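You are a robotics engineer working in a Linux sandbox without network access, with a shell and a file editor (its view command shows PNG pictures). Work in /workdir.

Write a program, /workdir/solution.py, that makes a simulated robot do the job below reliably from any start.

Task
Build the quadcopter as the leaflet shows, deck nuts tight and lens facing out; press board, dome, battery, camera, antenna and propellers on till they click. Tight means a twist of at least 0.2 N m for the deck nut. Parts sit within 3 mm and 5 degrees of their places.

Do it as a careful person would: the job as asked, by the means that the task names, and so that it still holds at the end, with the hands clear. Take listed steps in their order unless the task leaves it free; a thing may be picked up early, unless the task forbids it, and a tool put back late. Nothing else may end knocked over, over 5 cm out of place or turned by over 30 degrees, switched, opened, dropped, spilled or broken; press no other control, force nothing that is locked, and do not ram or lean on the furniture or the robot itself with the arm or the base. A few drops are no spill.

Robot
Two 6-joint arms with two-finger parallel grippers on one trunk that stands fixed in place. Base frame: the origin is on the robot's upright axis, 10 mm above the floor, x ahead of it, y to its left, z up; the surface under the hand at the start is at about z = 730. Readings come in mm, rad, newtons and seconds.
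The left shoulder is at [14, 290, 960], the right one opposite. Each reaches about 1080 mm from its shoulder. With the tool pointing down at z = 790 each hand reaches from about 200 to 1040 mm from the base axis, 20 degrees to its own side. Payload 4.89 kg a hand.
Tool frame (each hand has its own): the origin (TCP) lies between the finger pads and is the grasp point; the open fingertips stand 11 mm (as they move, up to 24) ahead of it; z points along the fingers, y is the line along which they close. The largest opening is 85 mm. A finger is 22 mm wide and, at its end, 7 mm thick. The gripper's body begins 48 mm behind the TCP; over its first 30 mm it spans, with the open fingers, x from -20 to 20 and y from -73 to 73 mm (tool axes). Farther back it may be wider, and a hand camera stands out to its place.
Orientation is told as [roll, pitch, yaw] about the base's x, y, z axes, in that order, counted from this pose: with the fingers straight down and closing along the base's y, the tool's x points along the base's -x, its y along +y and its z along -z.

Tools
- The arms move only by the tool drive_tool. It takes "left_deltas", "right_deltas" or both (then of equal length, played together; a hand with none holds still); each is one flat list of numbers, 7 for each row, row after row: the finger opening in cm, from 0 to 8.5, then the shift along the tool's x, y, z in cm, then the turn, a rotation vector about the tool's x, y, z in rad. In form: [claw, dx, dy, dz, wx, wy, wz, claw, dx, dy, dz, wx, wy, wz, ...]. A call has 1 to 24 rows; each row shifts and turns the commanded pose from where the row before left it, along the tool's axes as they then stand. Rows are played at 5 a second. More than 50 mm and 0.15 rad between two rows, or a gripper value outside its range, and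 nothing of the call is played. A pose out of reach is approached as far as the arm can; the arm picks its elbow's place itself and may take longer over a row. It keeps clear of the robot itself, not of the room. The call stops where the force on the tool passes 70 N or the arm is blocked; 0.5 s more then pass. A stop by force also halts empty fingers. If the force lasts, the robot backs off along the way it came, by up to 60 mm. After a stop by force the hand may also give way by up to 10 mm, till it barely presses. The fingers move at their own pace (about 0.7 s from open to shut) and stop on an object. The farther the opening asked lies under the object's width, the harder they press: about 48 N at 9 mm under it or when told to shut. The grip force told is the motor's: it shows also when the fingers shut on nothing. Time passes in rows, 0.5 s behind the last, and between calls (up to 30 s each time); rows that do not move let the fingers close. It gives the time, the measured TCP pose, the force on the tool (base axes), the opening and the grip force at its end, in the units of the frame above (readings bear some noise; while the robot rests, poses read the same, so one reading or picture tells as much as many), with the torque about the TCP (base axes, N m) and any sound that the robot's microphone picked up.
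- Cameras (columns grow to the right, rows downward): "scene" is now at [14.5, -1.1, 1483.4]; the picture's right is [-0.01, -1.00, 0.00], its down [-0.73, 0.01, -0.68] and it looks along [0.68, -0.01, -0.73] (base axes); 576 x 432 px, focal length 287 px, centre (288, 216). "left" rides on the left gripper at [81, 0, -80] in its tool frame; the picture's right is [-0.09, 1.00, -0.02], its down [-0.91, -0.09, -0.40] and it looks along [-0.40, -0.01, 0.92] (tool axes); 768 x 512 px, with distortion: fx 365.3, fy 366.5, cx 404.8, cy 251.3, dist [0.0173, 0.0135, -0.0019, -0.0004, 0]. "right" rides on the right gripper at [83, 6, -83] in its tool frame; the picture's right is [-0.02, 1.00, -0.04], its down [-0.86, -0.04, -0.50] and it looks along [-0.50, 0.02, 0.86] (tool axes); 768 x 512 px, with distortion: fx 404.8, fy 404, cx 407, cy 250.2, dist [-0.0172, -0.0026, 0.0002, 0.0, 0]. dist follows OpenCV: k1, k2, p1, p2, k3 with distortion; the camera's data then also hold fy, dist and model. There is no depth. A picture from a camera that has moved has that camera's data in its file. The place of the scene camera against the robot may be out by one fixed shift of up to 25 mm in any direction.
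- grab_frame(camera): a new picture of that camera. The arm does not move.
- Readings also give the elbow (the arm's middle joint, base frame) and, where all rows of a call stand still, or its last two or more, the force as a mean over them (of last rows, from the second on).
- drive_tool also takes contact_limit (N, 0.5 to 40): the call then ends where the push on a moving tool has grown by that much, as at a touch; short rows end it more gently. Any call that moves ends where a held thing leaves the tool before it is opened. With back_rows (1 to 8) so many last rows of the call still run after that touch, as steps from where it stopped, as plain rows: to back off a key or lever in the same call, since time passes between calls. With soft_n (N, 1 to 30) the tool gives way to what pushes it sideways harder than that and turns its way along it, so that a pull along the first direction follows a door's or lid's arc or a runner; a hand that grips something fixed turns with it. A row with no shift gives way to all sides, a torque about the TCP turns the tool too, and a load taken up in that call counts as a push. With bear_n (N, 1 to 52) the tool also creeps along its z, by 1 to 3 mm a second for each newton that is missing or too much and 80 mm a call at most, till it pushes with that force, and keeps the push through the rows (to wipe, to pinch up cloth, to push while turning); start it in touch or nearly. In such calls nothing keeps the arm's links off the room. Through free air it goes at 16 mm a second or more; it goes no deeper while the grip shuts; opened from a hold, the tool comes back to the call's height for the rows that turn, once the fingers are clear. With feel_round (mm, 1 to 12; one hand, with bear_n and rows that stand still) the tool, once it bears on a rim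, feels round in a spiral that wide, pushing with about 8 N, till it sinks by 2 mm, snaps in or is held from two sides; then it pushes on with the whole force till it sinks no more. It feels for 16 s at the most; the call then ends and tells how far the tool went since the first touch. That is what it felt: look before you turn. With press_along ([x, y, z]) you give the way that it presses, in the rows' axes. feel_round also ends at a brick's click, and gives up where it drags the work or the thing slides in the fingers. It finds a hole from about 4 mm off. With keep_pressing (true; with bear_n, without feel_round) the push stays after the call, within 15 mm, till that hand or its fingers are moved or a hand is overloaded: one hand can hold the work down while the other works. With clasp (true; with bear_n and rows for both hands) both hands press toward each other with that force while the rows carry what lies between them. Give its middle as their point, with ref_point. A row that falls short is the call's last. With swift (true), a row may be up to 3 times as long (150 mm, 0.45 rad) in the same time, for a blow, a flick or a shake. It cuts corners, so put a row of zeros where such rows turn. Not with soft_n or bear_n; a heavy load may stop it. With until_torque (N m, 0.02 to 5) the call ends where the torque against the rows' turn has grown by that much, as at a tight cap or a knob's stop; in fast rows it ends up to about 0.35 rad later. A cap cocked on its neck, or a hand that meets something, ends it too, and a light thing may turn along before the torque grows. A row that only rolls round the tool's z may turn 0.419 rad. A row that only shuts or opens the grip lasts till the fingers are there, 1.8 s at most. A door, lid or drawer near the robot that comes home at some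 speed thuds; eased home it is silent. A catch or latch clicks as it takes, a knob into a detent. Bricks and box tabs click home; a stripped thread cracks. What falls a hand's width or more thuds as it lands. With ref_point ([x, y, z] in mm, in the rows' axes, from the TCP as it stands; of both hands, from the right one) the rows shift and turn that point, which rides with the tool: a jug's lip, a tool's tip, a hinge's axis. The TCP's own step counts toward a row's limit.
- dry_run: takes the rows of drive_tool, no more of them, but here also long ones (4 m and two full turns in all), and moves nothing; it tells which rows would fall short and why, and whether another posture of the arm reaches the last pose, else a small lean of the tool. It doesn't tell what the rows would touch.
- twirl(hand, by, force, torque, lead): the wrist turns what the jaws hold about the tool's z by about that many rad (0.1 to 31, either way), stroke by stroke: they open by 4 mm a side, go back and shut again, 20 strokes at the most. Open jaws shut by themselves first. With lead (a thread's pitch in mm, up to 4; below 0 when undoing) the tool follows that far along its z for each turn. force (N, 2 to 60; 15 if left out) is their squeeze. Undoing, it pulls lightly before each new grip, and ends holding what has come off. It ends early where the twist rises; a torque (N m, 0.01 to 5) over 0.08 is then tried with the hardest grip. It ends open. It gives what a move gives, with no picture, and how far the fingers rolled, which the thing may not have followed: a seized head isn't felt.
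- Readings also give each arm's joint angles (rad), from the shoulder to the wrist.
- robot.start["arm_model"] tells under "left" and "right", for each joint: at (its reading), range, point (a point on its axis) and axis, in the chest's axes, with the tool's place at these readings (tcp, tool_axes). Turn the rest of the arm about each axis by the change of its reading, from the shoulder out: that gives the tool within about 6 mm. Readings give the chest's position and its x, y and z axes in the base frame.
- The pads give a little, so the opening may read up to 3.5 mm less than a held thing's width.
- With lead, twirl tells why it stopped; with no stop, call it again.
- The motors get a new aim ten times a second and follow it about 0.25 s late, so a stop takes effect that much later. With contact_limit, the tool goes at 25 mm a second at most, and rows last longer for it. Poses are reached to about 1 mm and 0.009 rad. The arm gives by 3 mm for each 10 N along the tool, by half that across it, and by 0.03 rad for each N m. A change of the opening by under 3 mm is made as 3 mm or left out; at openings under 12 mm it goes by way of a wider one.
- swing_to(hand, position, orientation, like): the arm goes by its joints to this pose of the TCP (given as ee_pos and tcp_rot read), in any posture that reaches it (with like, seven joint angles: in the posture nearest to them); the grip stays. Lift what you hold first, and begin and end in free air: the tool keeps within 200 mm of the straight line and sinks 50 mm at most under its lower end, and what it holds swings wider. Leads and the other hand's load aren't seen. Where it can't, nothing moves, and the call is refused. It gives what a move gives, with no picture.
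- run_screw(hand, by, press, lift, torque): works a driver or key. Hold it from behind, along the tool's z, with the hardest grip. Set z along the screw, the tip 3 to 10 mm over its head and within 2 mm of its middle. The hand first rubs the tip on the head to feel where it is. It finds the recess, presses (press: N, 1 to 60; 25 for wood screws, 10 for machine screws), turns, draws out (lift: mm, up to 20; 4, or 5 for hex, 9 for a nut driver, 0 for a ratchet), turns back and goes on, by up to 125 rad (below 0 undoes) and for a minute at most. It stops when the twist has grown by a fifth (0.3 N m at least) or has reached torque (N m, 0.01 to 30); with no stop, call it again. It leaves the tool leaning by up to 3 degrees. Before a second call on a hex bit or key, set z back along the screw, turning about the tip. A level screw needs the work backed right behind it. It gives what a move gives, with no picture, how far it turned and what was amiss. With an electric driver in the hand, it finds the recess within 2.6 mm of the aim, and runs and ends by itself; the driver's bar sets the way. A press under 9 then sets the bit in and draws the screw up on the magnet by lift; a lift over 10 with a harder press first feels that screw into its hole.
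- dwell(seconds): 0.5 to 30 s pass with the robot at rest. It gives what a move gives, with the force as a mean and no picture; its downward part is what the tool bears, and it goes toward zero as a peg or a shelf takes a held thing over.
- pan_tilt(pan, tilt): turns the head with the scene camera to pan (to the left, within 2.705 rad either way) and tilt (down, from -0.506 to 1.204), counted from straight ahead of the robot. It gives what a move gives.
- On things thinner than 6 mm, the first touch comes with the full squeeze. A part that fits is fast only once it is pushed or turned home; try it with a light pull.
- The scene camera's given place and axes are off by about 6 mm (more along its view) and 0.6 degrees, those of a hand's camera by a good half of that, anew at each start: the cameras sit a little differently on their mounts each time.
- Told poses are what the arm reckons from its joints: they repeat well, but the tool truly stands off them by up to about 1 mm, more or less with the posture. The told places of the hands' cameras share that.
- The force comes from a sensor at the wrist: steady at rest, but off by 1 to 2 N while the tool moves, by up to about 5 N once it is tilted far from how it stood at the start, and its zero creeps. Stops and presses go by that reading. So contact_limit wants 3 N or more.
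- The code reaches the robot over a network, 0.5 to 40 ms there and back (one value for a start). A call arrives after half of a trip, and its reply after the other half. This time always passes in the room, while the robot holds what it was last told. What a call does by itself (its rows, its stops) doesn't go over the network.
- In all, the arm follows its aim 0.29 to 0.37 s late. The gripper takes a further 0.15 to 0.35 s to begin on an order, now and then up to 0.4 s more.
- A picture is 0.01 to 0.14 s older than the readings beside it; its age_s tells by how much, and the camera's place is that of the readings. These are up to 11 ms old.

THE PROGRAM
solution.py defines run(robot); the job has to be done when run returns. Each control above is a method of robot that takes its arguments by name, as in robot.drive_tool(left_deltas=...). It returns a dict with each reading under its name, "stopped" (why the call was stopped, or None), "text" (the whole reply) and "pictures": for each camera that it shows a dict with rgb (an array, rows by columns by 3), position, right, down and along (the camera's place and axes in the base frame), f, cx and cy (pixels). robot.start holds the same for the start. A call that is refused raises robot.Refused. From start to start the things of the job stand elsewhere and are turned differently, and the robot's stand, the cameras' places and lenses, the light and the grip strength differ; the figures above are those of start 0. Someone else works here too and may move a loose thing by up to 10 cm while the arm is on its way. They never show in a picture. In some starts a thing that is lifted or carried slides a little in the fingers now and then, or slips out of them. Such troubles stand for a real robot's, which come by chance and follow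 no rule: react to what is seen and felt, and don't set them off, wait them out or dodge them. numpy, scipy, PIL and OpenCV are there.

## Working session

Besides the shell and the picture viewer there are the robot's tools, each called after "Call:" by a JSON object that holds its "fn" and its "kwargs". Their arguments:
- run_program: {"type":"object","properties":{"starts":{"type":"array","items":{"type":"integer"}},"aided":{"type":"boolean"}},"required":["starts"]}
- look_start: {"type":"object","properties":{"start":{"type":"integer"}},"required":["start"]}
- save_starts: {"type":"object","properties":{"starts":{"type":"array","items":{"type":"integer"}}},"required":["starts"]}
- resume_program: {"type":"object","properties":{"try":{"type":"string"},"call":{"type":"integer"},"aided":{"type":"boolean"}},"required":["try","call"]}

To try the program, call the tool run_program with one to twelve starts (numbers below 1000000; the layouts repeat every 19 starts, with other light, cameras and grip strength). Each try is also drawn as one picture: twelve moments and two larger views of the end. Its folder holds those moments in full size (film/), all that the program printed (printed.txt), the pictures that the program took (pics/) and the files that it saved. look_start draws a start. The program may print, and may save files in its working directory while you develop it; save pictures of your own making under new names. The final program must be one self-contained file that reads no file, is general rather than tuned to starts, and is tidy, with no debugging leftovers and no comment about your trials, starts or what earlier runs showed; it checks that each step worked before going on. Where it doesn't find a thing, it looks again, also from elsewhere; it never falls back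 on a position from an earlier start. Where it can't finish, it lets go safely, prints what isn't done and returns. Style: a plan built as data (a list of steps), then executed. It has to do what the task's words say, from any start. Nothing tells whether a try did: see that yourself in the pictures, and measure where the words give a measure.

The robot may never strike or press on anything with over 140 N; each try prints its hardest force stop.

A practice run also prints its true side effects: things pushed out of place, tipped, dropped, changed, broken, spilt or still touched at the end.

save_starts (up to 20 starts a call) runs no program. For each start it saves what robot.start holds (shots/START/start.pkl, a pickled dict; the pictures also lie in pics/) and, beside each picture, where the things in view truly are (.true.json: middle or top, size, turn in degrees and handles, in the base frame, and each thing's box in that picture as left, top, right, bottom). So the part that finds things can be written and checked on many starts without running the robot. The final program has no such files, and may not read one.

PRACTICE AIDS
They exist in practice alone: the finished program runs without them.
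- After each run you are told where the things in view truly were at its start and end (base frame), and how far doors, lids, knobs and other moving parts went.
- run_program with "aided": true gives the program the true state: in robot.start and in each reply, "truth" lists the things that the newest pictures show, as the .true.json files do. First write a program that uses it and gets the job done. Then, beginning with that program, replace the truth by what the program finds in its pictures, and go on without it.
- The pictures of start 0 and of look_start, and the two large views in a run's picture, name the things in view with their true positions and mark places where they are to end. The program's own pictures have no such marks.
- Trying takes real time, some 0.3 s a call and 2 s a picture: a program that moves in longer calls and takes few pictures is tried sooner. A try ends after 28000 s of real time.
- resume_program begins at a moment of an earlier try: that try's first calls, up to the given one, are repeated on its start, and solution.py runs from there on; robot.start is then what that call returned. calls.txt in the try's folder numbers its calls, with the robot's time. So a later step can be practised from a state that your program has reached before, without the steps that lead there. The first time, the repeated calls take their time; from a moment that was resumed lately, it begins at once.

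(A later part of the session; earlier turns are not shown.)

```bash
cd /workdir && cat src/e_find.py src/e_hunt.py src/f_hand.py
```

```text
# ----------------------------------------------------------------------------
# Finding the frame in uncalibrated pictures, and calibrating a camera on it
# ----------------------------------------------------------------------------


def levelled(pose, z=None):
    return shift(*pose[:2, 3], pose[2, 3] if z is None else z) @ turn(z=heading(pose))


@cache
def sized_frame(scale):
    return Shape(*frame_solids(), scale)


def size_up(view, pose, span, swing):
    """The frame's edge score, scale and pose as they appear in one picture."""
    def fit(scale, near, *search):
        place = align([view], sized_frame(scale), near, *search)
        return edge_score([view], sized_frame(scale), place), scale, place

    _, scale, pose = best(fit(scale, pose, span, 2.5, swing) for scale in np.arange(84, 110, 3) / 100)
    _, scale, pose = best(fit(round(scale + step / 100, 2), pose, 3, 0.75, 0.03) for step in range(-3, 4))
    pose = refine([view], [(sized_frame(scale), pose)], (3, 3, 3, 0.01, 0.01, 0.05))
    return edge_score([view], sized_frame(scale), pose), scale, pose


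def best(fits):
    return max(fits, key=lambda fit: fit[0], default=None)


def in_sight(views, shape, pose, share=0.9):
    """The views that show most of a body, the nearest first."""
    points = apply(pose, shape.points[::1 + len(shape.points) // 60])
    return sorted((view for view in views if view.sees(points).mean() >= share), key=lambda view: norm(view.eye - points.mean(0)))


def spot_frame(views, z):
    """The frame's rough pose, or None: it is a long grey thing with bare mat around it."""
    sheets = [Sheet(view, z) for view in views]
    seen = np.maximum(sum(sheet.seen for sheet in sheets), 1).astype(np.float32)
    bare = [morph(sheet.bare, cv2.MORPH_OPEN, 14) for sheet in sheets]
    grey = sum(sheet.seen & ~free & (sheet.saturation < 0.25) for sheet, free in zip(sheets, bare)) / seen
    bare = sum(bare) / seen
    offsets = GRID[:131, :131] - GRID[65, 65]
    angles, likeness = np.arange(18) * np.pi / 18, []
    for angle in angles:
        along, across = np.moveaxis(np.abs(offsets @ turn(z=angle)[:2, :2]), 2, 0)
        outside = np.maximum(along - 90, across - 33)
        zones = (grey, outside < 0), (bare, (outside > 10) & (outside < 30))
        likeness.append(sum(cv2.filter2D(layer, -1, zone / zone.sum()) for layer, zone in zones))
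    likeness = np.array(likeness)
    for _ in range(5):
        k, row, column = np.unravel_index(likeness.argmax(), likeness.shape)
        likeness[:, norm(GRID - GRID[row, column]) < 30] = 0
        middle = shift(*GRID[row, column], z) @ turn(z=angles[k])
        found = best(size_up(view, middle @ turn(z=angle) @ shift(11), 28, 0.2)
                     for view in in_sight(views, sized_frame(1.0), middle, 0.75)[:3] for angle in (0, np.pi))
        dbg("frame fit", found and found[0])  #DBG
        if found and found[0] > 0.3:
            return levelled(found[2])
    return None


def calibrate(views, pose):
    """From one camera's pictures of the frame: the correction of the camera's told pose, the frame's pose,
    the kit's scale and the worst picture's edge score."""
    _, scales, placed = zip(*(size_up(view, pose, 25, 0.06) for view in views))
    shapes = [sized_frame(scale) for scale in scales]
    spread = np.array([4, 4, 4, 0.01, 0.01, 0.01, 20, 20, 20, 0.0005, 0.0005, 0.2, 0.1])
    guess = np.zeros(13)
    for reach, slack in ((2, 20), (4, 1.5), (3, 1), (2, 0.6), (2, 0.6), (1.5, 0.5)):
        matches = [Match.find(view, shape, place, reach) for view, shape, place in zip(views, shapes, placed)]
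        if not all(matches):
            return np.eye(4), pose, 1.0, 0.0

        def misses(trial):
            moved, correction = pose @ nudge(trial[6:12]), nudge(trial)
            return np.concatenate([match.misses(apply(moved, match.points * (1 + trial[12]) / scale), match.view.told @ correction)
                                   for match, scale in zip(matches, scales)])

        guess = gauss_newton(misses, 0.3 * np.concatenate([match.weights for match in matches]), guess, spread, slack)
        scale, place = 1 + guess[12], pose @ nudge(guess[6:12])
        scales, shapes, placed = zip(*[(scale, Shape(*frame_solids(), scale), place)] * len(views))
        for view in views:
            view.pose = view.told @ nudge(guess)
    return nudge(guess), place, scale, min(edge_score([view], shapes[0], place) for view in views)


# ----------------------------------------------------------------------------
# What lies where
# ----------------------------------------------------------------------------

CLUTTER_HEIGHT, BOX_HEIGHT, WALL_HEIGHT = 42.0, 60.0, 280.0
WALL_SLOPE = 0.2  # the leaflet stands recede with height
SURE, FAIR, FAINT = 0.8, 0.55, 0.38  # edge scores, as shares of a kind's usual one
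RESTING = (8, 8, 0.001, 1e-5, 1e-5, 0.2)  # how far a pose may be off its guess
LEANING = (8, 8, 2, 0.05, 0.05, 0.2)
UP = np.array([0.0, 0.0, 1.0])


@dataclass(eq=False)
class Part:
    kind: Kind
    shape: Shape
    pose: np.ndarray
    rests: bool = True  # on the bare table, so that its height and tilt are known
    score: float = 1.0

    @property
    def middle(self):
        return apply(self.pose, self.shape.middle)

    @property
    def upright(self):
        return self.rests and tilt(self.pose) < 1

    def body(self, swell=0.5):
        return self.shape, self.pose, swell

    def distance(self, points):
        return self.shape.distance(apply(inverse(self.pose), points))


class Table:
    """The mat, the things on it that are not of the kit, and the kit's parts."""

    def __init__(self, z, scale):
        self.z, self.scale = z, scale
        self.shapes = {kind: Shape(*kind.solids, scale) for kind in (FRAME, *LOOSE)}
        self.parts = []
        self.mat = np.zeros(GRID.shape[:2], bool)
        self.wall = self.clutter = self.boxes = distances(self.mat)

    def rested(self, kind, pose):
        """The pose, raised or lowered till the part touches the table."""
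        return shift(z=self.z - apply(pose, self.shapes[kind].corners)[:, 2].min()) @ pose

    def patch_of(self, kind):
        return self.scale * np.array([kind.patch[0], 0, kind.patch[1]])

    def around(self, place, *but):
        return [part for part in self.parts if part not in but and norm(part.middle[:2] - place[:2]) < 130 + part.shape.radius]

    def covered(self, sheet, margin, parts=None):
        """The cells that parts, by default all known ones, hide in a picture."""
        layer = np.zeros(self.mat.shape, np.uint8)
        for part in self.parts if parts is None else parts:
            for solid in part.shape.solids:
                corners = apply(part.pose, solid)
                paint(layer, np.vstack([corners, sheet.behind(corners)]) if margin else sheet.behind(corners))
        return morph(layer, cv2.MORPH_DILATE, margin)

    def outline(self, sheets):
        """Find the mat's extent, and the wall of leaflet stands behind it."""
        seen = sum(sheet.seen for sheet in sheets)
        bare = morph(sum(sheet.bare for sheet in sheets) > 0.5 * seen, cv2.MORPH_CLOSE, 4)
        free = morph(bare | (sum(self.covered(sheet, 14) & sheet.seen for sheet in sheets) > 0.4 * seen), cv2.MORPH_OPEN, 20)
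        behind = ~np.maximum.accumulate(free[::-1], axis=0)[::-1] & (GRID[..., 0] > 760)
        self.mat = paint(np.zeros(self.mat.shape, np.uint8), GRID[morph(bare, cv2.MORPH_OPEN, 20)]) > 0
        self.wall = distances(morph(behind & (self.mat[GRID[:, 0, 0] > 760].any(0) | (seen == 0)), cv2.MORPH_CLOSE, 50))

    def chart(self, sheets):
        """Mark what is neither bare mat nor a known part."""
        bare = sum(sheet.bare for sheet in sheets)
        unknown = [sheet.marked & ~self.covered(sheet, 8) for sheet in sheets]
        purple = sum(sheet.tinted(*PURPLE) & marked for sheet, marked in zip(sheets, unknown))
        self.clutter = distances(morph(morph((sum(unknown) > bare) & self.mat, cv2.MORPH_OPEN, 4), cv2.MORPH_CLOSE, 6))
        self.boxes = distances(morph(purple > bare, cv2.MORPH_OPEN, 16))

    def room(self, points):
        """How far each point stays from the things that are not of the kit."""
        height, places = points[:, 2] - self.z, np.clip(cells(points), 0, np.array(self.mat.shape[::-1]) - 1)
        wall = np.maximum(sample(self.wall, places) + WALL_SLOPE * height, height - WALL_HEIGHT)
        things = [np.maximum(sample(layer, places), height - top) for layer, top in ((self.clutter, CLUTTER_HEIGHT), (self.boxes, BOX_HEIGHT))]
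        return np.min([wall / 3, *things], axis=0)

    def seeds(self, kind, sheet):
        """Places in a picture where an unknown thing has about the colour and size of this kind."""
        _, height, area, _ = kind.patch
        if kind.tint:
            mask = morph(morph(sheet.tinted(*kind.tint), cv2.MORPH_CLOSE, 6) & ~self.covered(sheet, 2), cv2.MORPH_OPEN, 2)
        else:
            mask = sheet.seen & self.mat & ~morph(sheet.bare, cv2.MORPH_OPEN, 10) & ~self.covered(sheet, 4)
            mask = morph(mask & ~morph(sheet.saturation > 0.2, cv2.MORPH_DILATE, 2), cv2.MORPH_OPEN, 0.2 * area ** 0.5)
        places = [sheet.place(patch, height) for patch in patches(mask, 0.3 * area, 2.6 * area)]
        near = (morph(self.mat, cv2.MORPH_DILATE, 6) & (self.wall > -60)).astype(np.float32)
        return [place for place in places if sample(near, cells(place)[None])[0] > 0.5]

    def leads(self, kinds, sheets):
        """Places where parts of these kinds may lie, from the likeliest on."""
        hints = [place for kind in set(kinds) for sheet in sheets for place in self.seeds(kind, sheet)]
        hints += 3 * [GRID[patch].mean(0) for patch in patches(self.clutter < 0, 100, 8000)]
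        leads = []
        while hints:
            near = max((norm(hints - place) < 12 for place in hints), key=np.sum)
            leads.append(np.array(hints)[near].mean(0))
            hints = [place for place in hints if near.sum() > 1 and norm(place - leads[-1]) > 60]
        return leads

    def guesses(self, kind, place, rests):
        """Poses in which the kind's patch lies at a place, each with the range of turns that it stands for."""
        for rest in rests:
            folds = kind.folds if abs(rest[2, 2]) > 0.9 else 1
            count = max(1, 12 // folds) if folds else 1
            for k in range(count):
                pose = shift(*place) @ turn(z=k * np.pi / 6) @ rest @ shift(*-self.patch_of(kind))
                yield self.rested(kind, pose), np.pi / 12 * (folds > 0)

    def settle(self, part, views):
        """The part with its pose refined; if it lies about as it would on the bare table, it is taken to lie just so."""
        others = [other.body() for other in self.around(part.middle)]
        pose, rests, free = part.pose, False, part.kind.leans or not part.rests
        if free:
            pose = refine(views, [(part.shape, pose)], LEANING, others=others)
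        lean = min((swivel(pose[:3, :3] @ rest[2, :3], UP) for rest in part.kind.rests), key=norm)
        resting = self.rested(part.kind, about(pivot_of(part.shape, pose), [0, 0, 0, *lean]) @ pose)
        if not free or norm(apply(resting, part.shape.corners) - apply(pose, part.shape.corners)).max() < 2.5:
            pose, rests = refine(views, [(part.shape, resting)], RESTING, others=others), True
        return replace(part, pose=pose, rests=rests, score=edge_score(views, part.shape, pose, others) / part.kind.crisp)

    def follow(self, part, views, span=5.0, swing=0.06, least=FAIR):
        """Update a part's pose from new pictures. False if they do not show it near where it was."""
        self.parts.remove(part)
        others = [other.body() for other in self.around(part.middle)]
        pose = align(views, part.shape, part.pose, span, 1.5 + span / 50, swing, others) if span > 5 else part.pose
        found = self.settle(replace(part, pose=align(views, part.shape, pose, min(span, 5), 1, 0.06, others)), views)
        self.parts.append(part)
        dbg("follow", part.kind.name, found.score, P6(inverse(part.pose) @ found.pose), found.rests)  #DBG
        if found.score > least:
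            part.pose, part.rests = found.pose, found.rests
        return found.score > least

    def likeness(self, part, sheets):
        """The part's score, lessened where its outline lacks its colour or lies over bare mat."""
        outlines = [self.covered(sheet, 0, [part]) & sheet.seen for sheet in sheets]
        size = max(1, sum(outline.sum() for outline in outlines))
        bare = sum((morph(sheet.bare, cv2.MORPH_OPEN, 14) & outline).sum() for sheet, outline in zip(sheets, outlines))
        tints = [sheet.tinted(*part.kind.tint) if part.kind.tint else sheet.saturation < 0.2 for sheet in sheets]
        tinted = sum((tint & outline).sum() for tint, outline in zip(tints, outlines))
        share = max(1, tinted) / size / part.kind.patch[3]
        beneath = apply(part.pose, self.patch_of(part.kind))[2] < part.middle[2] - 8
        return float(part.score * min(1.0, 2.2 * share + 0.8 * beneath, 2.2 / share) - 2 * max(0.0, bare / size - 0.15))

    def identify(self, kind, place, sheets):
        """The part of this kind that fits the pictures best near a place."""
        shape = self.shapes[kind]
        around = np.vstack([ring(share * shape.radius, self.z + 10, place, 8) for share in (0.3, 0.9, 1.5)])
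        sheets = sorted(sheets, key=lambda sheet: norm(sheet.view.eye - around[0]) * (4 - 3 * sheet.view.sees(around).mean()))[:3]
        views = [sheet.view for sheet in sheets]
        poses = [align(views[:2], shape, pose, 12, 2, swing) for pose, swing in self.guesses(kind, place, kind.rests + kind.leans)]
        poses = sorted(poses, key=lambda pose: -edge_score(views, shape, pose))[:3]
        fits = [self.settle(Part(kind, shape, align(views, shape, pose, 2, 0.7, 0.04)), views) for pose in poses]
        return max((replace(part, score=self.likeness(part, sheets)) for part in fits), key=lambda part: part.score)

    def spot(self, wanted, sheets):
        """Add parts of the wanted kinds (one entry for each part) that the pictures show: sure fits first, then fair ones."""
        wanted, fair = list(wanted), []

        def admit(part):
            if part.kind in wanted and all(norm(part.middle - other.middle) > 14 for other in self.parts):
                wanted.remove(part.kind)
                self.parts.append(part)

        for kind in dict.fromkeys(wanted):
            seeds = [place for sheet in sheets for place in self.seeds(kind, sheet)]
            for _ in range(12):
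                if not seeds or kind not in wanted:
                    break
                near = max((norm(seeds - place) < 9 for place in seeds), key=np.sum)
                part = self.identify(kind, np.array(seeds)[near].mean(0), sheets)
                CANDS.append(part)  #DBG
                seeds = list(np.array(seeds)[~near])
                if part.score > SURE:
                    admit(part)
< truncated lines 277-358 >
...ape.tangents[templates[aspect]] @ backs) - pixels
            columns, rows = np.moveaxis(np.clip(pixels.round(), 0, np.array(maps.shape[:0:-1]) - 1).astype(int), 2, 0)
            misses = maps[direction_of(np.arctan2(along[..., 0], -along[..., 1])), rows, columns]
            total = total + weights[aspect] * np.maximum(0, 1 - misses / slack).mean(1)
        hull = (shape.corners - shape.middle)[::1 + len(shape.corners) // 60]
        return total / len(self.views) - 0.02 * np.maximum(0, self.table.z - middles[:, 2] - (backs[:, :, 2] @ hull.T).min(1))

    def breed(self, kind, shape):
        """Likely poses: of many random ones the best are varied, less and less, and thinned out."""
        random = self.random
        headings = Rotation.from_rotvec(UP * random.uniform(-np.pi, np.pi, (8000, 1)))
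        turns = Rotation.from_rotvec(random.normal(0, 0.2, (8000, 3))) * headings * FLIPS[random.integers(24, size=8000)]
        middles = random.choice(self.space, 8000, p=self.votes(kind)) + turns.apply(shape.middle - self.table.patch_of(kind))
        merits = self.merits(shape, turns, middles, 14)
        for count, step in zip((300, 200, 120, 80, 50, 30, 20, 12, 6), (4, 3.5, 3, 2.5, 2, 1.5, 1, 0.7, 0.5)):
            parents = np.repeat(self.fittest(kind, turns, middles, merits, count), 2400 // count)
            changes = random.normal(0, step, (2400, 6)) * (np.diff(parents, prepend=-1) == 0)[:, None] * random.uniform(0.3, 1.2, (2400, 1))
            flipped = changes.any(1) & (random.random(2400) < 0.2)
            flips = Rotation.from_rotvec(FLIPS.as_rotvec()[random.integers(24, size=2400)] * flipped[:, None])
            turns, middles = Rotation.from_rotvec(changes[:, 3:] / shape.radius * 1.5) * turns[parents] * flips, middles[parents] + changes[:, :3]
            merits = self.merits(shape, turns, middles, 2 + 2.5 * step)
            chosen = merits.reshape(count, -1).argmax(1) + np.arange(count) * (2400 // count)
            turns, middles, merits = turns[chosen], middles[chosen], merits[chosen]
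        return [nudge(np.r_[middle, spin]) @ shift(*-shape.middle) for middle, spin in zip(middles, turns.as_rotvec())]

    @staticmethod
    def fittest(kind, turns, middles, merits, count):
        """Indices of the best poses; one that is much like a better one counts for less."""
        order = np.argsort(-merits)[:600]
        axes = turns[order].as_matrix()
        traits = np.c_[middles[order] / 12, axes[:, :, 2] * 2, axes[:, :, 0] * 2 * (kind.folds == 1)]
        rivals = np.tril(norm(traits[:, None] - traits) < 1, -1).sum(1)
        return order[np.argsort(-merits[order] / (1 + rivals) ** 0.4)[:count]]

    def judge(self, kind, shape, pose):
        """The part fitted to the pictures near a pose, and its merit. It scores less if it floats or sinks into things."""
        pose = refine(self.views, [(shape, pose)], (3, 3, 3, 0.15, 0.15, 0.15), others=self.others)
        points = apply(pose, shape.points)
        gap = min([points[:, 2].min() - self.table.z] + [other.distance(points).min() for other in self.near])
        score = edge_score(self.views, shape, pose, self.others) / kind.crisp - np.interp(gap, (-8, -1.5, 1, 3), (1, 0, 0, 0.12))
        part = Part(kind, shape, pose, False, score)
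        part.score = self.table.likeness(part, self.sheets)
        return part.score * sum(len(view.edges_of(shape, pose, self.others)) for view in self.views) ** 0.25, part

    def find(self, kind, shape):
        """The best fit of a part, or None if there is no fair one."""
        fits = []
        for attempt in range(4):
            fits += [self.judge(kind, shape, pose) for pose in self.breed(kind, shape)]
            part = best(fits)[1]
            if attempt and part.score > SURE:
                break
        dbg("HUNT", kind.name, part.middle, [(round(m, 2), round(p.score, 2), round(np.degrees(tilt(p.pose)))) for m, p in sorted(fits, key=lambda f: -f[0])[:8]])  #DBG
        return part if part.score > FAIR else None


# ----------------------------------------------------------------------------
# The hands
# ----------------------------------------------------------------------------

DOWN = np.diag([-1.0, 1.0, -1.0, 1.0])
WIDE = 85.0
GIVE = np.array([0.17, 0.17, 0.38])  # mm per newton, along the tool's axes


class Setback(Exception):
    """Something did not go as planned; the step is tried afresh."""


def fingertip(opening):
    """How far the fingertips stand ahead of the TCP."""
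    return float(np.interp(opening, [0, 20, 30, 40, 50, 60, 70, 85], [23.6, 23.6, 23.1, 22.1, 20.7, 18.7, 16.1, 10.8]))


@cache
def gripper(opening):
    tip, half = fingertip(opening), opening / 2
    solids = [lathe([(38, -280), (38, -90)], sides=12), np.vstack([oblong(16, 42, -90), oblong(16, 42, -70), oblong(16, 22, -48)])]
    for sign in SIGNS:
        solids.append(block(11, 3.3, tip - 38, tip, (0, sign * (half + 3.3))))
        solids.append(block(9, 3.2, tip - 42, tip - 6.5, (0, sign * (half + 9.8))))
        link = [(half, tip - 38), (half + 13, tip - 39), (half + 29, tip - 44), (half + 31, tip - 55),
                (62 + 0.2 * half, -62 - 0.6 * half), (8, -70)]
        solids.append(np.array([(x, sign * y, z) for x in (-18, 18) for y, z in link]))
    return Shape(solids, pitch=4)


class Chain:
    """An arm's kinematics."""

    def __init__(self, model, chest):
        self.used = np.flatnonzero(norm(np.array(model["axis"])) > 0.5)
        self.at, self.limits = np.array(model["at"])[self.used], np.array(model["range"])[self.used]
        self.points = apply(chest, np.array(model["point"])[self.used])
        self.axes = unit(np.array(model["axis"])[self.used] @ chest[:3, :3].T)
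        self.tool = chest @ shift(*model["tcp"]) @ turn(*rotvec(np.array(model["tool_axes"]).T))

    def forward(self, joints):
        motion, points, axes = np.eye(4), [], []
        for point, axis, angle in zip(self.points, self.axes, joints - self.at):
            points.append(apply(motion, point))
            axes.append(motion[:3, :3] @ axis)
            step = turn(*axis * angle)
            step[:3, 3] = point - step[:3, :3] @ point
            motion = motion @ step
        return motion @ self.tool, np.array(points), np.array(axes)

    def solve(self, pose):
        """Joint angles for a tool pose in the posture that the arm works in, or None if that is out of easy reach."""
        joints = self.at.copy()
        for _ in range(30):
            tool, points, axes = self.forward(joints)
            error = np.r_[(pose[:3, 3] - tool[:3, 3]) / 400, np.cross(tool[:3, 2], pose[:3, 2])]
            if norm(error) < 1e-3:
                break
            rates = np.c_[np.cross(axes, tool[:3, 3] - points) / 400, axes].T
            step = rates.T @ np.linalg.solve(rates @ rates.T + 1e-3 * np.eye(6), error)
            joints += step * min(1.0, 0.5 / np.abs(step).max())
        else:
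            return None
        joints[-1] = wrap(joints[-1] + heading(inverse(tool) @ pose) * np.sign(axes[-1] @ tool[:3, 2]))
        inside = ((joints > self.limits[:, 0] + 0.1) & (joints < self.limits[:, 1] - 0.1)).all()
        return joints if inside and np.sin(joints[2]) > 0.3 and np.sin(joints[4]) > 0.4 else None


class Hand:
    """One arm with its gripper and camera."""

    def __init__(self, robot, side, sign):
        self.robot, self.side, self.sign, self.reply = robot, side, sign, robot.start
        self.chain = Chain(robot.start["arm_model"][side], shift(*robot.start["chest position"]))
        self.parking = shift(330, sign * 560, 1020) @ DOWN
        self.aim = self.pose
        self.opening = WIDE
        self.correction = np.eye(4)
        self.mounts = [inverse(self.pose) @ View(robot.start["pictures"][side]).told]
        self.heard = ""
        self.held = None  # a part, with its pose in the tool's axes
        self.held_width = 0.0
        self.slipped = None  # a part that has left the fingers, with its pose at that moment
        self.steadying = False  # it holds the frame down for the other hand

    def reading(self, name):
        return np.array(self.reply[f"{self.side}_{name}"], float)

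    @property
    def pose(self):
        angles = Rotation.from_euler("xyz", self.reading("tcp_rot")).as_rotvec()
        return shift(*self.reading("ee_pos")) @ turn(*angles) @ DOWN

    @property
    def width(self):
        return float(self.reading("grip_width"))

    @property
    def wrist(self):
        """The last joint's angle, counted about the tool's z."""
        return self.reading("joint angles")[-1] * np.sign(self.chain.axes[-1] @ self.chain.tool[:3, 2])

    @property
    def force(self):
        return self.reading("ft_force")

    @property
    def twist(self):
        return self.reading("torque")[2]

    @property
    def mount(self):
        """The camera's told pose in the tool's axes."""
        mean = np.mean(self.mounts[:12], axis=0)
        return shift(*mean[:3, 3]) @ turn(*rotvec(mean))

    def outline(self, opening):
        """Points on the gripper and its camera, in the tool's axes."""
        return np.vstack([gripper(round(opening)).points, apply(self.mount, block(22, 22, -35, 3))])

    def take(self, reply):
        self.reply = reply
        self.heard += f" {reply.get('heard', '')}"
        dbg_reply(self, reply)  #DBG
        return reply["stopped"]

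    def drive(self, poses, opening=None, rest=0, **options):
        """Play tool poses, one for each row, and some rows of rest. Gives the reason if the move was stopped."""
        if opening is not None:
            self.opening = float(np.clip(opening, 0, WIDE))
        poses = list(poses) or [self.aim]
        poses += poses[-1:] * rest
        stopped = None
        for chunk in np.array_split(poses, -(-len(poses) // 24)):
            rows = []
            for pose in chunk:
                step = inverse(self.aim) @ pose
                rows += [self.opening / 10, *step[:3, 3] / 10, *rotvec(step)]
                self.aim = pose
            stopped = self.take(self.robot.drive_tool(**{f"{self.side}_deltas": [float(x) for x in rows]}, **options))
            if stopped:
                break
        if stopped or "bear_n" in options or "soft_n" in options:
            self.resync()
        elif norm(self.force) < 2.5:
            miss = inverse(self.aim) @ self.pose
            self.aim = self.aim @ nudge(np.r_[miss[:3, 3] * (norm(miss[:3, 3]) > 1.1), rotvec(miss) * (norm(rotvec(miss)) > 0.01)])
        if self.held and (self.width < 0.5 * self.held_width or "left the tool" in (stopped or "")):
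            self.slipped = self.part_with()
            raise Setback(f"the {self.slipped.kind.name} has slipped out of the fingers")
        return stopped

    def part_with(self):
        """Count the hand as empty. Gives the part that it held, with its pose in the room."""
        part, self.held = self.held, None
        return replace(part, pose=self.pose @ part.pose, rests=True)

    def resync(self):
        """Take the commanded pose from the readings, allowing for how far the arm gives."""
        push = -self.pose[:3, :3].T @ self.force
        self.aim = self.pose @ shift(*GIVE * push * (norm(push) > 4))

    def line(self, pose, speed=200.0, **options):
        """Move straight to a tool pose, at a speed in mm a second."""
        start = self.aim
        spin = rotvec(inverse(start) @ pose)
        way = pose[:3, 3] - start[:3, 3]
        rows = int(max(1, np.ceil(max(norm(way) * 5 / speed, norm(spin) / 0.14))))
        return self.drive([shift(*way * t) @ start @ turn(*spin * t) for t in np.arange(1, rows + 1) / rows], **options)

    def feel(self, pose, speed=25.0):
        """Move straight to a tool pose but stop at a touch. Gives how far short that has left the tool."""
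        for _ in range(2):
            if self.line(pose, speed, rest=1, contact_limit=4):
                return apart(self.pose, pose)[0]
            if apart(self.aim, pose)[0] < 1:
                break
        return 0.0

    def back_off(self, distance):
        return self.line(self.aim @ shift(z=-distance), 60)

    def rise(self, height, speed=60.0):
        return self.line(shift(z=height) @ self.aim, speed)

    def roll(self, wrist, rate=0.4, **options):
        """Turn about the tool's z, by so many rad a row, till the wrist stands as told."""
        angle = wrist - self.wrist
        return self.drive([self.aim @ turn(z=t) for t in np.linspace(0, angle, 2 + int(abs(angle) / rate))[1:]], **options)

    def bearing(self, force):
        """Options for bearing down. The push leans toward the shoulder, since the arm gives outward under it."""
        inward = unit((self.chain.points[0] - self.aim[:3, 3]) * [1, 1, 0])
        return {"bear_n": force, "press_along": [float(x) for x in unit(0.13 * inward - UP) @ self.aim[:3, :3]]}

    def bear(self, force, rows=4, **options):
        self.drive([], rest=rows, **self.bearing(force), **options)

    def ease(self):
        """End a push."""
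        if norm(self.force) > 15:
            self.bear(2)
        self.line(self.pose, rest=1)

    def grip(self, opening):
        self.drive([], opening, rest=3)

    def route(self, pose, height, bow):
        """Tool poses that go up to a height, across with the joints' own turn and a bow toward the robot, and to a pose."""
        goal = self.chain.solve(pose)
        if goal is None:
            raise Setback("a pose is out of reach")
        now = self.reading("joint angles")[self.chain.used]
        first, last = (shift(z=max(0.0, height - end[2, 3])) @ end for end in (self.aim, pose))
        misses = [rotvec(inverse(self.chain.forward(joints)[0]) @ end) for joints, end in ((now, first), (goal, last))]
        fine = [shift(z=z) @ self.aim for z in np.arange(0, first[2, 3] - self.aim[2, 3], 3.0)]
        for angle in np.linspace(0, np.pi, int(3 + max(apart(first, last)[0] / 3 + bow, np.abs(goal - now).sum() / 0.015))):
            t = (1 - np.cos(angle)) / 2
            between = self.chain.forward(now + t * (goal - now))[0] @ turn(*(1 - t) * misses[0] + t * misses[1])
            between[:3, 3] = (1 - t) * first[:3, 3] + t * last[:3, 3] - [bow * np.sin(angle), 0, 0]
            fine.append(between)
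        fine += [shift(z=z) @ pose for z in np.arange(0, last[2, 3] - pose[2, 3], 3.0)[::-1]]
        rows = [self.aim]
        for here, ahead in zip(fine, fine[1:]):
            distance, angle = apart(rows[-1], ahead)
            if distance > 45 or angle > 0.145 or abs(ahead[2, 3] - rows[-1][2, 3]) > 25:
                rows.append(here)
        return rows[1:] + [pose]

    def look(self):
        view = View(self.robot.grab_frame(camera=self.side)["pictures"][self.side], self.correction)
        self.mounts.append(inverse(self.pose) @ view.told)
        view.tool = view.told @ inverse(self.mount)
        view.blockers = [(gripper(round(self.width)), view.tool, 1.0)]
        dbg_view(self, view)  #DBG
        return view
```

```bash
cd /workdir && cat src/g_handle.py
```

```text
# ----------------------------------------------------------------------------
# Looking about, and moving parts about the table
# ----------------------------------------------------------------------------

TABLE_Z = 735.0  # only a first guess
CARRY = 72.0  # the hand and its load travel this high above the table
STATIONS = ((480, 500), (690, 420), (690, 150), (680, -120), (480, -60), (480, 220))  # survey places, y to the hand's own side
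SURVEY_Z = 1030.0
ASPECTS = ((-1.5, 0), (-0.7, -0.4), (0, 0.25), (0.7, -0.4), (1.5, 0))  # the hand's yaw and pitch for close pictures
SIGHT = np.array([-np.sin(0.28), 0.0, np.cos(0.28)])  # where a hand's camera sees best, in the tool's axes
LEANS = np.radians([0, 20, -20, 38, -38, 50, -50, 62, -62, 74, -74])  # of the tool from the vertical
MARGIN = 9.0  # the fingers open this much wider than the part


@dataclass
class Way:
    """How a hand takes a part, where it puts it, and which parts are in its way."""
    cost: float
    hand: Hand
    part: Part
    grip: np.ndarray
    width: float
    goal: np.ndarray
    blockers: list


class Handler:
    """Both hands, and what they know of the table."""

    def __init__(self, robot):
        self.hands = [Hand(robot, "right", -1), Hand(robot, "left", 1)]
        self.table = Table(TABLE_Z, 1.0)
        self.active = self.hands[0]
        self.loose = [kind for kind in LOOSE for _ in range(kind.count)]
        self.site = np.zeros_like(self.table.mat)  # the cells to keep clear for building
        self.snags = []  # tool poses at which a grasp has failed

    @property
    def frame(self):
        """The frame with all that is fitted to it, as one part."""
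        return next((part for part in self.table.parts if part.kind is FRAME), None)

    @property
    def missing(self):
        """The kinds of the loose parts whose places are not known."""
        return list((Counter(self.loose) - Counter(part.kind for part in self.table.parts)).elements())

    # Moving

    def travel(self, hand, pose, opening=None):
        """Go to a tool pose by a route over everything on the table, with the other hand out of the way."""
        for other in self.hands:
            if other is not hand and not other.steadying and pose is not hand.parking and apart(other.pose, other.parking)[0] > 20:
                self.travel(other, other.parking)
        self.active, points = hand, self.bulk(hand)
        height = max(self.over(hand, tool)[2, 3] for tool in [hand.aim, *hand.route(pose, 0, 0)])

        def room(poses):
            return min(self.table.room(apply(tool, points[::5])).min() for tool in poses)

        wanted = min(10.0, room([shift(z=max(0.0, height - end[2, 3])) @ end for end in (hand.aim, pose)]) - 1)
        for lift, bow in ((0, 0), (0, 60), (0, 140), (WALL_HEIGHT - CARRY + 20, 0)):
            route = hand.route(pose, height + lift, bow)
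            if room([pose] * (len(route) < 2) + [tool for tool in route if tool[2, 3] > height - 1] or [pose]) >= wanted:
                break
        stopped = hand.drive(route, opening, rest=1)
        if stopped or apart(hand.pose, pose)[0] > 5:
            raise Setback(f"the {hand.side} hand did not get where it was sent ({stopped or 'it fell short'})")

    def bulk(self, hand):
        """Points on a hand and its load, in the tool's axes."""
        load = [apply(hand.held.pose, hand.held.shape.corners)] if hand.held else []
        return np.vstack([hand.outline(hand.width), oblong(11, 12, fingertip(0)), *load])

    def over(self, hand, pose):
        """The tool pose at travelling height above a pose."""
        return shift(z=self.table.z + CARRY - apply(pose, self.bulk(hand))[:, 2].min()) @ pose

    def viewpoint(self, hand, target, yaw, pitch):
        """A free tool pose within reach from which the hand's camera sees a point from close by, or None."""
        pose = turn(z=yaw) @ DOWN @ turn(y=pitch)
        pose[:3, 3] = target - pose[:3, :3] @ (hand.mount[:3, 3] + 220 * SIGHT)
        pose[2, 3] = max(pose[2, 3], self.over(hand, pose)[2, 3] + 10)
        for _ in range(14):
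            if hand.chain.solve(pose) is None:
                pose = shift(*15 * unit(np.array([600, hand.sign * 300]) - pose[:2, 3]), 10) @ pose
            elif self.table.room(apply(pose, hand.outline(WIDE))).min() < 20:
                pose = shift(-12, 0, 10) @ pose
            else:
                return pose
        return None

    # Looking

    def look_from(self, hand, poses):
        views = []
        for pose in poses:
            if pose is not None:
                self.travel(hand, pose, WIDE)
                views.append(hand.look())
        return views

    def look_over(self, hand):
        """Pictures of the hand's half of the table."""
        return self.look_from(hand, [shift(x, hand.sign * y, SURVEY_Z) @ DOWN for x, y in STATIONS])

    def look_round(self, hand, point):
        """Close pictures of a point from several sides."""
        return self.look_from(hand, [self.viewpoint(hand, point, yaw, pitch) for yaw, pitch in ASPECTS])

    def get_bearings(self):
        """Find the frame, and on it the cameras' true places, the kit's size and the table's height; then find the rest."""
        surveys = [self.look_over(hand) for hand in self.hands]
        views = sum(surveys, [])
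        rough = spot_frame(views, TABLE_Z)
        if rough is None:
            raise Setback("the frame is not to be seen")
        self.table.outline([Sheet(view, TABLE_Z) for view in views])
        fits = []
        for hand, survey in zip(self.hands[::-1], surveys[::-1]):
            close = self.look_round(hand, apply(rough, (-11, 0, 14)))
            hand.correction, pose, scale, score = calibrate(in_sight(close + survey, sized_frame(1.0), rough), rough)
            dbg("calibrated", hand.side, P6(hand.correction), P6(pose), scale, score)  #DBG
            if score < 0.25:
                raise Setback("the pictures of the frame do not agree")
            fits.append((pose[2, 3], scale))
            for view in survey:
                view.pose = view.told @ hand.correction
        self.table = Table(*np.mean(fits, axis=0))
        self.table.parts = [Part(FRAME, self.table.shapes[FRAME], levelled(pose, self.table.z))]
        sheets = [Sheet(view, self.table.z) for view in views]
        self.table.outline(sheets)
        self.table.spot(self.loose, sheets)
        self.table.outline(sheets)
        self.table.chart(sheets)
        dbg_table(self)  #DBG

    def review(self, views):
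        """Bring the known parts' poses up to date with new pictures, and forget those parts that are gone."""
        for part in list(self.table.parts):
            near = in_sight(views, part.shape, part.pose, 0.6)[:3]
            if len(near) < 2 or self.table.follow(part, near):
                continue
            if part.kind is not FRAME:
                self.table.parts.remove(part)
            elif not any(self.table.follow(part, near, *search) for search in ((30, 0.6), (130, np.pi))):
                self.table.parts.remove(part)
                found = Hunt(self.table, near, part.middle).find(FRAME, part.shape)
                self.table.parts.append(self.table.settle(found, near) if found else part)

    def examine(self, place):
        """Look closely at what lies about a place, and hunt there for the missing parts."""
        hand = max(self.hands, key=lambda hand: hand.sign * place[1] + 120 * (hand is self.active))
        dbg("EXAMINE", place)  #DBG
        views = self.look_round(hand, np.r_[place[:2], self.table.z + 20])
        self.review(views)
        for kind in self.missing if views else ():
            found = Hunt(self.table, views, place).find(kind, self.table.shapes[kind])
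            if found:
                self.table.parts.append(self.table.settle(found, views))

    def survey(self):
        """Look the whole table over again; then, while parts are missing, look closely wherever one of them may be."""
        views = [view for hand in self.hands for view in self.look_over(hand)]
        self.review(views)
        sheets = [Sheet(view, self.table.z) for view in views]
        self.table.chart(sheets)
        for place in self.table.leads(self.missing, sheets)[:5] + [self.frame.middle]:
            if self.missing:
                self.examine(place)
        self.table.chart(sheets)
        dbg_table(self)  #DBG

    def parts_of(self, kind):
        if not any(part.kind is kind for part in self.table.parts):
            self.survey()
        parts = [part for part in self.table.parts if part.kind is kind]
        if not parts:
            raise Setback(f"no {kind.name} is to be seen")
        return parts

    # Choosing a hand and a grip

    def grips(self, listed):
        """Tool poses in a part's axes, each with its width."""
        scale = self.table.scale
        return [(shift(x * scale, 0, z * scale + fingertip(width * scale)) @ turn(z=np.radians(angle + flip)) @ DOWN, width * scale)
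                for x, z, width, angle in listed for flip in (0, 180)]

    def pinches(self, part):
        """Like grips, but from all sides, for a part that lies anyhow."""
        level = np.arctan2(part.pose[2, 0], -part.pose[2, 1])
        for x, z, width, axis in part.kind.pinches:
            point, width = apply(part.pose, self.table.scale * np.array([x, 0, z])), self.table.scale * width
            lines = [(part.pose @ turn(z=level + np.radians(angle)))[:3, 0] for angle in ALL_ROUND] if axis == ROUND else [part.pose[:3, axis]]
            shut, opened = gripper(round(width)), gripper(round(width + MARGIN))
            for line, sign, lean, depth in itertools.product([line for line in lines if abs(line[2]) < 0.75], SIGNS, LEANS, (2.5, 7)):
                tool, along = shift(*point), unit(line * line[2] - UP)
                tool[:3, :3] = np.column_stack([np.cross(sign * line, along), sign * line, along])
                tool = tool @ turn(y=lean) @ shift(5 * np.sin(2 * lean), 0, depth - fingertip(width))
                tool = shift(z=max(0.0, self.table.z + 1 - apply(tool, np.vstack([shut.corners, opened.corners]))[:, 2].min())) @ tool
                across, _, ahead = apply(inverse(tool), point)
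                gap = min(part.distance(apply(tool, opened.points)).min(), opened.distance(apply(inverse(tool) @ part.pose, part.shape.points)).min())
                if abs(across) < 10 and ahead < fingertip(width) - 0.5 and gap > 0.3:
                    yield inverse(part.pose) @ tool, width

    def strain(self, hand, pose, opening, part):
        """How awkward it is to hold a part with the tool at a pose, and which other parts the hand would touch there."""
        joints, points = hand.chain.solve(pose), apply(pose, hand.outline(opening))
        if joints is None or hand.chain.solve(shift(z=CARRY + 20) @ pose) is None:
            return np.inf, []
        wrist = np.vstack([joint + lathe([(45, -55), (60, 0)], sides=8) for joint in hand.chain.forward(joints)[1][3:5]])
        if wrist[:, 2].min() < self.table.z + CARRY or (points[:, 2] < self.table.z + 0.2 + 8 * (norm(points - pose[:3, 3]) > 70)).any():
            return np.inf, []
        cost, blockers = 0.02 * joints[-1] ** 2 + 2 * max(0.0, 1 - self.table.room(np.vstack([points, wrist])).min() / 12) ** 2, []
        points = points[points[:, 2] < self.table.z + CARRY]
        for other in self.table.around(pose[:3, 3], part):
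            gap, beside = (other.distance(points + lift * UP).min(initial=99) for lift in (0, 4))
            cost += max(0, 1 - beside / 5) ** 2
            if gap < (0.3 if other.kind is FRAME else 1.5):
                blockers.append(other)
        return cost + 10 * len(blockers) + 100 * (self.frame in blockers), blockers

    def grasps(self, part, grips):
        """The ways to take a part, as yet with no goal."""
        for hand, (grip, width) in itertools.product(self.hands, grips):
            cost, blockers = self.strain(hand, part.pose @ grip, width + MARGIN, part)
            cost += 0.3 * (hand is not self.active)
            cost += sum(3 * (distance < 8 and angle < 0.4) for distance, angle in (apart(snag, part.pose @ grip) for snag in self.snags))
            if cost < np.inf:
                yield Way(cost, hand, part, grip, width, None, blockers)

    def onward(self, way, goal, extra=0.0):
        """The way with a goal."""
        cost, blockers = self.strain(way.hand, goal @ way.grip, way.width + MARGIN, way.part)
        return replace(way, cost=way.cost + cost + extra, goal=goal, blockers=way.blockers + blockers)

    def free_spots(self, part, place):
        """Places off the site where there is room to put a part down, from the handiest one on."""
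        taken = (self.site | ~self.table.mat | (self.table.clutter < 8) | (self.table.wall < 50)).astype(np.uint8)
        for other in self.table.parts:
            if other is not part or not part.rests:
                paint(taken, apply(other.pose, other.shape.corners))
        lack = np.maximum(0, part.shape.radius + 28 - distances(taken > 0))
        cost = norm(GRID - place[:2]) + 0.7 * norm(GRID - [580, np.clip(place[1], -300, 300)]) + 15 * lack + 1e4 * (lack > 18)
        for _ in range(8):
            spot = GRID.reshape(-1, 2)[cost.argmin()]
            if cost.min() < 1e4:
                yield spot
            cost[norm(GRID - spot) < 60] = np.inf

    def upturned(self, way, lean):
        """The way with, as its goal, the pose on the table that is as upright as a tool with that lean can make it."""
        rest = way.part.kind.rests[0]
        spin = swivel((rest @ way.grip)[:3, 2], -UP)
        left = max(0.0, norm(spin) - lean)
        goal = turn(*unit(spin) * left) @ rest @ shift(*-way.part.shape.middle)
        tool, bottom = goal @ way.grip, apply(goal, way.part.shape.corners)[:, 2].min()
        fingers = np.vstack([gripper(round(way.width + margin)).corners for margin in (0, MARGIN)])
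        drop = max(0.0, bottom + 0.5 - apply(tool, fingers)[:, 2].min())
        cost = 1.5 * (left > 0) + 4 * left + 0.3 * drop + abs(tool[2, 1]) + 2 + tool[2, 2] + (way.part.pose @ way.grip)[2, 2]
        return replace(way, cost=way.cost + cost, goal=shift(z=self.table.z + drop - bottom) @ goal)

    def way_aside(self, part):
        """The best way to a free spot, which also brings the part as far upright as may be; None if there is none."""
        spots, found = list(self.free_spots(part, part.middle)), Way(np.inf, *[None] * 6)
        for grips, handicap in ((self.grips(part.kind.grips * (tilt(part.pose) < 0.6)), 0.0), (self.pinches(part), 1.0)):
            drafts = [] if found.cost < 1.5 else [self.upturned(way, lean) for way in self.grasps(part, grips) for lean in LEANS[3::2]]
            for way in sorted({(way.hand, way.goal.tobytes(), way.grip.tobytes()): way for way in drafts}.values(), key=lambda way: way.cost)[:60]:
                for (rank, spot), angle in itertools.product(enumerate(spots), np.arange(8) * np.pi / 4):
                    if way.cost + handicap + 0.3 * rank < found.cost - 0.05:
                        found = cheapest([found, self.onward(way, shift(*spot) @ turn(z=angle) @ way.goal, handicap + 0.3 * rank)]) or found
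        return cheapest([found])

    # Taking and putting down

    def pick(self, way):
        """Take a part, and see how it sits in the hand."""
        hand, part = way.hand, way.part
        dbg("pick", part.kind.name, hand.side, way.cost, P6(part.pose), "grip", P6(way.grip @ DOWN))  #DBG
        tool, views = part.pose @ way.grip, []
        self.travel(hand, tool @ shift(z=-np.clip((self.over(hand, tool) - tool)[2, 3], 45, 72)), way.width + MARGIN)
        for standoff in (min(36, fingertip(way.width) + 6 - apply(inverse(way.grip), part.shape.corners)[:, 2].min()), 0):
            views.append(hand.look())
            if not self.table.follow(part, views, least=FAIR if part.rests else FAINT):
                raise Setback(f"the {part.kind.name} is not where it was")
            if hand.feel(part.pose @ way.grip @ shift(z=-standoff)) > 2.2:
                self.snags.append(part.pose @ way.grip)
                raise Setback(f"the fingers met something on their way to the {part.kind.name}")
        hand.grip(0)
        if abs(hand.width + 1.3 - way.width) > 2.8:
            self.snags.append(part.pose @ way.grip)
            raise Setback(f"the {part.kind.name} is not well between the fingers")
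        view = hand.look()
        self.table.follow(part, [view], 2, least=FAINT)
        self.table.parts.remove(part)
        hand.held, hand.held_width = replace(part, pose=inverse(view.tool) @ part.pose), hand.width
        dbg("in hand", P6(way.grip @ hand.held.pose))  #DBG
        out = self.way_out(hand)
        if out.any():
            hand.feel(shift(*out) @ hand.aim)
        hand.rise(20)

    def way_out(self, hand):
        """The shortest level shift after which the held part can be lifted without catching on another."""
        points = apply(hand.pose, np.vstack([apply(hand.held.pose, hand.held.shape.points[::3]), hand.outline(hand.width)]))
        points, others = points[points[:, 2] < self.table.z + CARRY], self.table.around(hand.pose[:3, 3])

        def catches(out):
            path = [*np.linspace(0, out, 5)[1:], *(out + height * UP for height in range(4, 40, 4))]
            return sum((other.distance(points + step) < -1).sum() for step in path for other in others)

        if catches(np.zeros(3)) < 4:
            return np.zeros(3)
        return min(lathe([(0, 0), (8, 1), (16, 1), (28, 1), (45, 1)], sides=12)[11:], key=lambda out: catches(out) + 0.2 * norm(out))

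    def regard(self, hand):
        """Take a picture and update from it how the part sits in the hand; give the view, with that part as a blocker."""
        view, part = hand.look(), hand.held
        pose, pads = view.tool @ part.pose, view.tool @ turn(x=np.pi / 2)
        found = refine([view], [(part.shape, pose)], (1, 0.001, 1, 1e-5, 1e-5, 1e-5), axes=pads)
        score = edge_score([view], part.shape, found) / part.kind.crisp
        dbg("regard", score, P6(inverse(view.tool) @ found @ inverse(part.pose)))  #DBG
        if score < FAIR or apart(pose, found)[0] > 0.5:
            slid = align([view], part.shape, pose, 8, 0.8, 0.25, axes=pads)
            slid = refine([view], [(part.shape, slid)], (1, 2, 0.3, 0.002, 0.002, 0.1), axes=pads, prior=pose)
            dbg("slid?", edge_score([view], part.shape, slid) / part.kind.crisp, P6(inverse(view.tool) @ slid @ inverse(part.pose)))  #DBG
            score, found = best([(score, found), (edge_score([view], part.shape, slid) / part.kind.crisp - 0.03, slid)])
            dbg("SLID", score, P6(inverse(view.tool) @ found @ inverse(part.pose)))  #DBG
        if score < FAINT:
            raise Setback(f"the {part.kind.name} has shifted in the fingers")
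        part.pose = inverse(view.tool) @ found
        view.blockers.append((part.shape, found, 1.0))
        return view

    def let_go(self, hand):
        """Open the fingers and draw them back; give the part as it should then lie."""
        part = hand.part_with()
        hand.grip(hand.held_width + MARGIN)
        hand.back_off(40)
        return part

    def release(self, hand):
        """Let a part go on the table, and see how it comes to lie."""
        part = self.let_go(hand)
        steady = part.kind is FRAME or (part.pose @ inverse(part.kind.rests[0]))[2, 2] > 0.97
        if steady:
            self.table.parts.append(part)
        if not steady or not self.table.follow(part, [hand.look()]):
            self.examine(part.middle)

    def move(self, way, depth=0):
        """Carry out a way, or else clear the first part that is in it."""
        for blocker in way.blockers:
            if blocker.kind is not FRAME and depth < 3:
                return self.set_aside(blocker, depth + 1)
        hand = way.hand
        self.pick(way)
        self.travel(hand, self.over(hand, way.goal @ way.grip))
        self.regard(hand)
        tool = way.goal @ inverse(hand.held.pose)
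        dbg("put", P6(way.goal), np.degrees(tilt(way.goal)), np.degrees(tilt(tool @ DOWN)))  #DBG
        if hand.feel(shift(z=5) @ tool) > 2 or hand.feel(shift(z=-4) @ tool, 8) > 8:
            raise Setback(f"something is in the way of the {way.part.kind.name}")
        self.release(hand)
        if self.missing and not way.part.rests and way.part.kind is PLATE:
            self.examine(way.part.middle)

    def set_aside(self, part, depth=0):
        way = self.way_aside(part)
        if way is None:
            raise Setback(f"there is no way to move the {part.kind.name}")
        self.move(way, depth)

    def stand_clear(self):
        """Get the hands off the work and empty."""
        for hand in sorted(self.hands, key=lambda hand: hand.steadying):
            hand.take(hand.robot.dwell(seconds=0.5))
            hand.resync()
            hand.steadying = False
            if norm(hand.force) > 5:
                hand.ease()
            if not hand.held and hand.opening < hand.width - 2:
                hand.grip(hand.width + MARGIN)
            hand.rise(max(0.0, (self.over(hand, hand.aim) - hand.aim)[2, 3]))
        for hand in self.hands:
            if hand.held:
                self.unload(hand)

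    def unload(self, hand):
        """Lower what the hand holds on to a free spot till it touches, and let go."""
        middle = apply(hand.pose, hand.held.middle)
        for spot in self.free_spots(hand.held, middle):
            pose = self.over(hand, shift(*spot - middle[:2]) @ hand.pose)
            if self.strain(hand, shift(z=5 - CARRY) @ pose, hand.width + MARGIN, None)[0] < 5:
                self.travel(hand, pose)
                break
        hand.feel(shift(z=-CARRY - 10) @ self.over(hand, hand.aim), 15)
        self.release(hand)

    def recover(self):
        """After a setback: get the hands clear, and find out how things lie now."""
        slipped, self.active.slipped = self.active.slipped, None
        place = slipped.middle if slipped else self.active.pose[:3, 3]
        if slipped and slipped.kind is FRAME:
            self.table.parts.append(replace(slipped, pose=levelled(slipped.pose, self.table.z)))
        self.stand_clear()
        if self.frame:
            self.examine(place)
            if not slipped or slipped.kind in self.missing:
                self.survey()


def cheapest(ways):
    return min((way for way in ways if way.cost < np.inf), key=lambda way: way.cost, default=None)
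```

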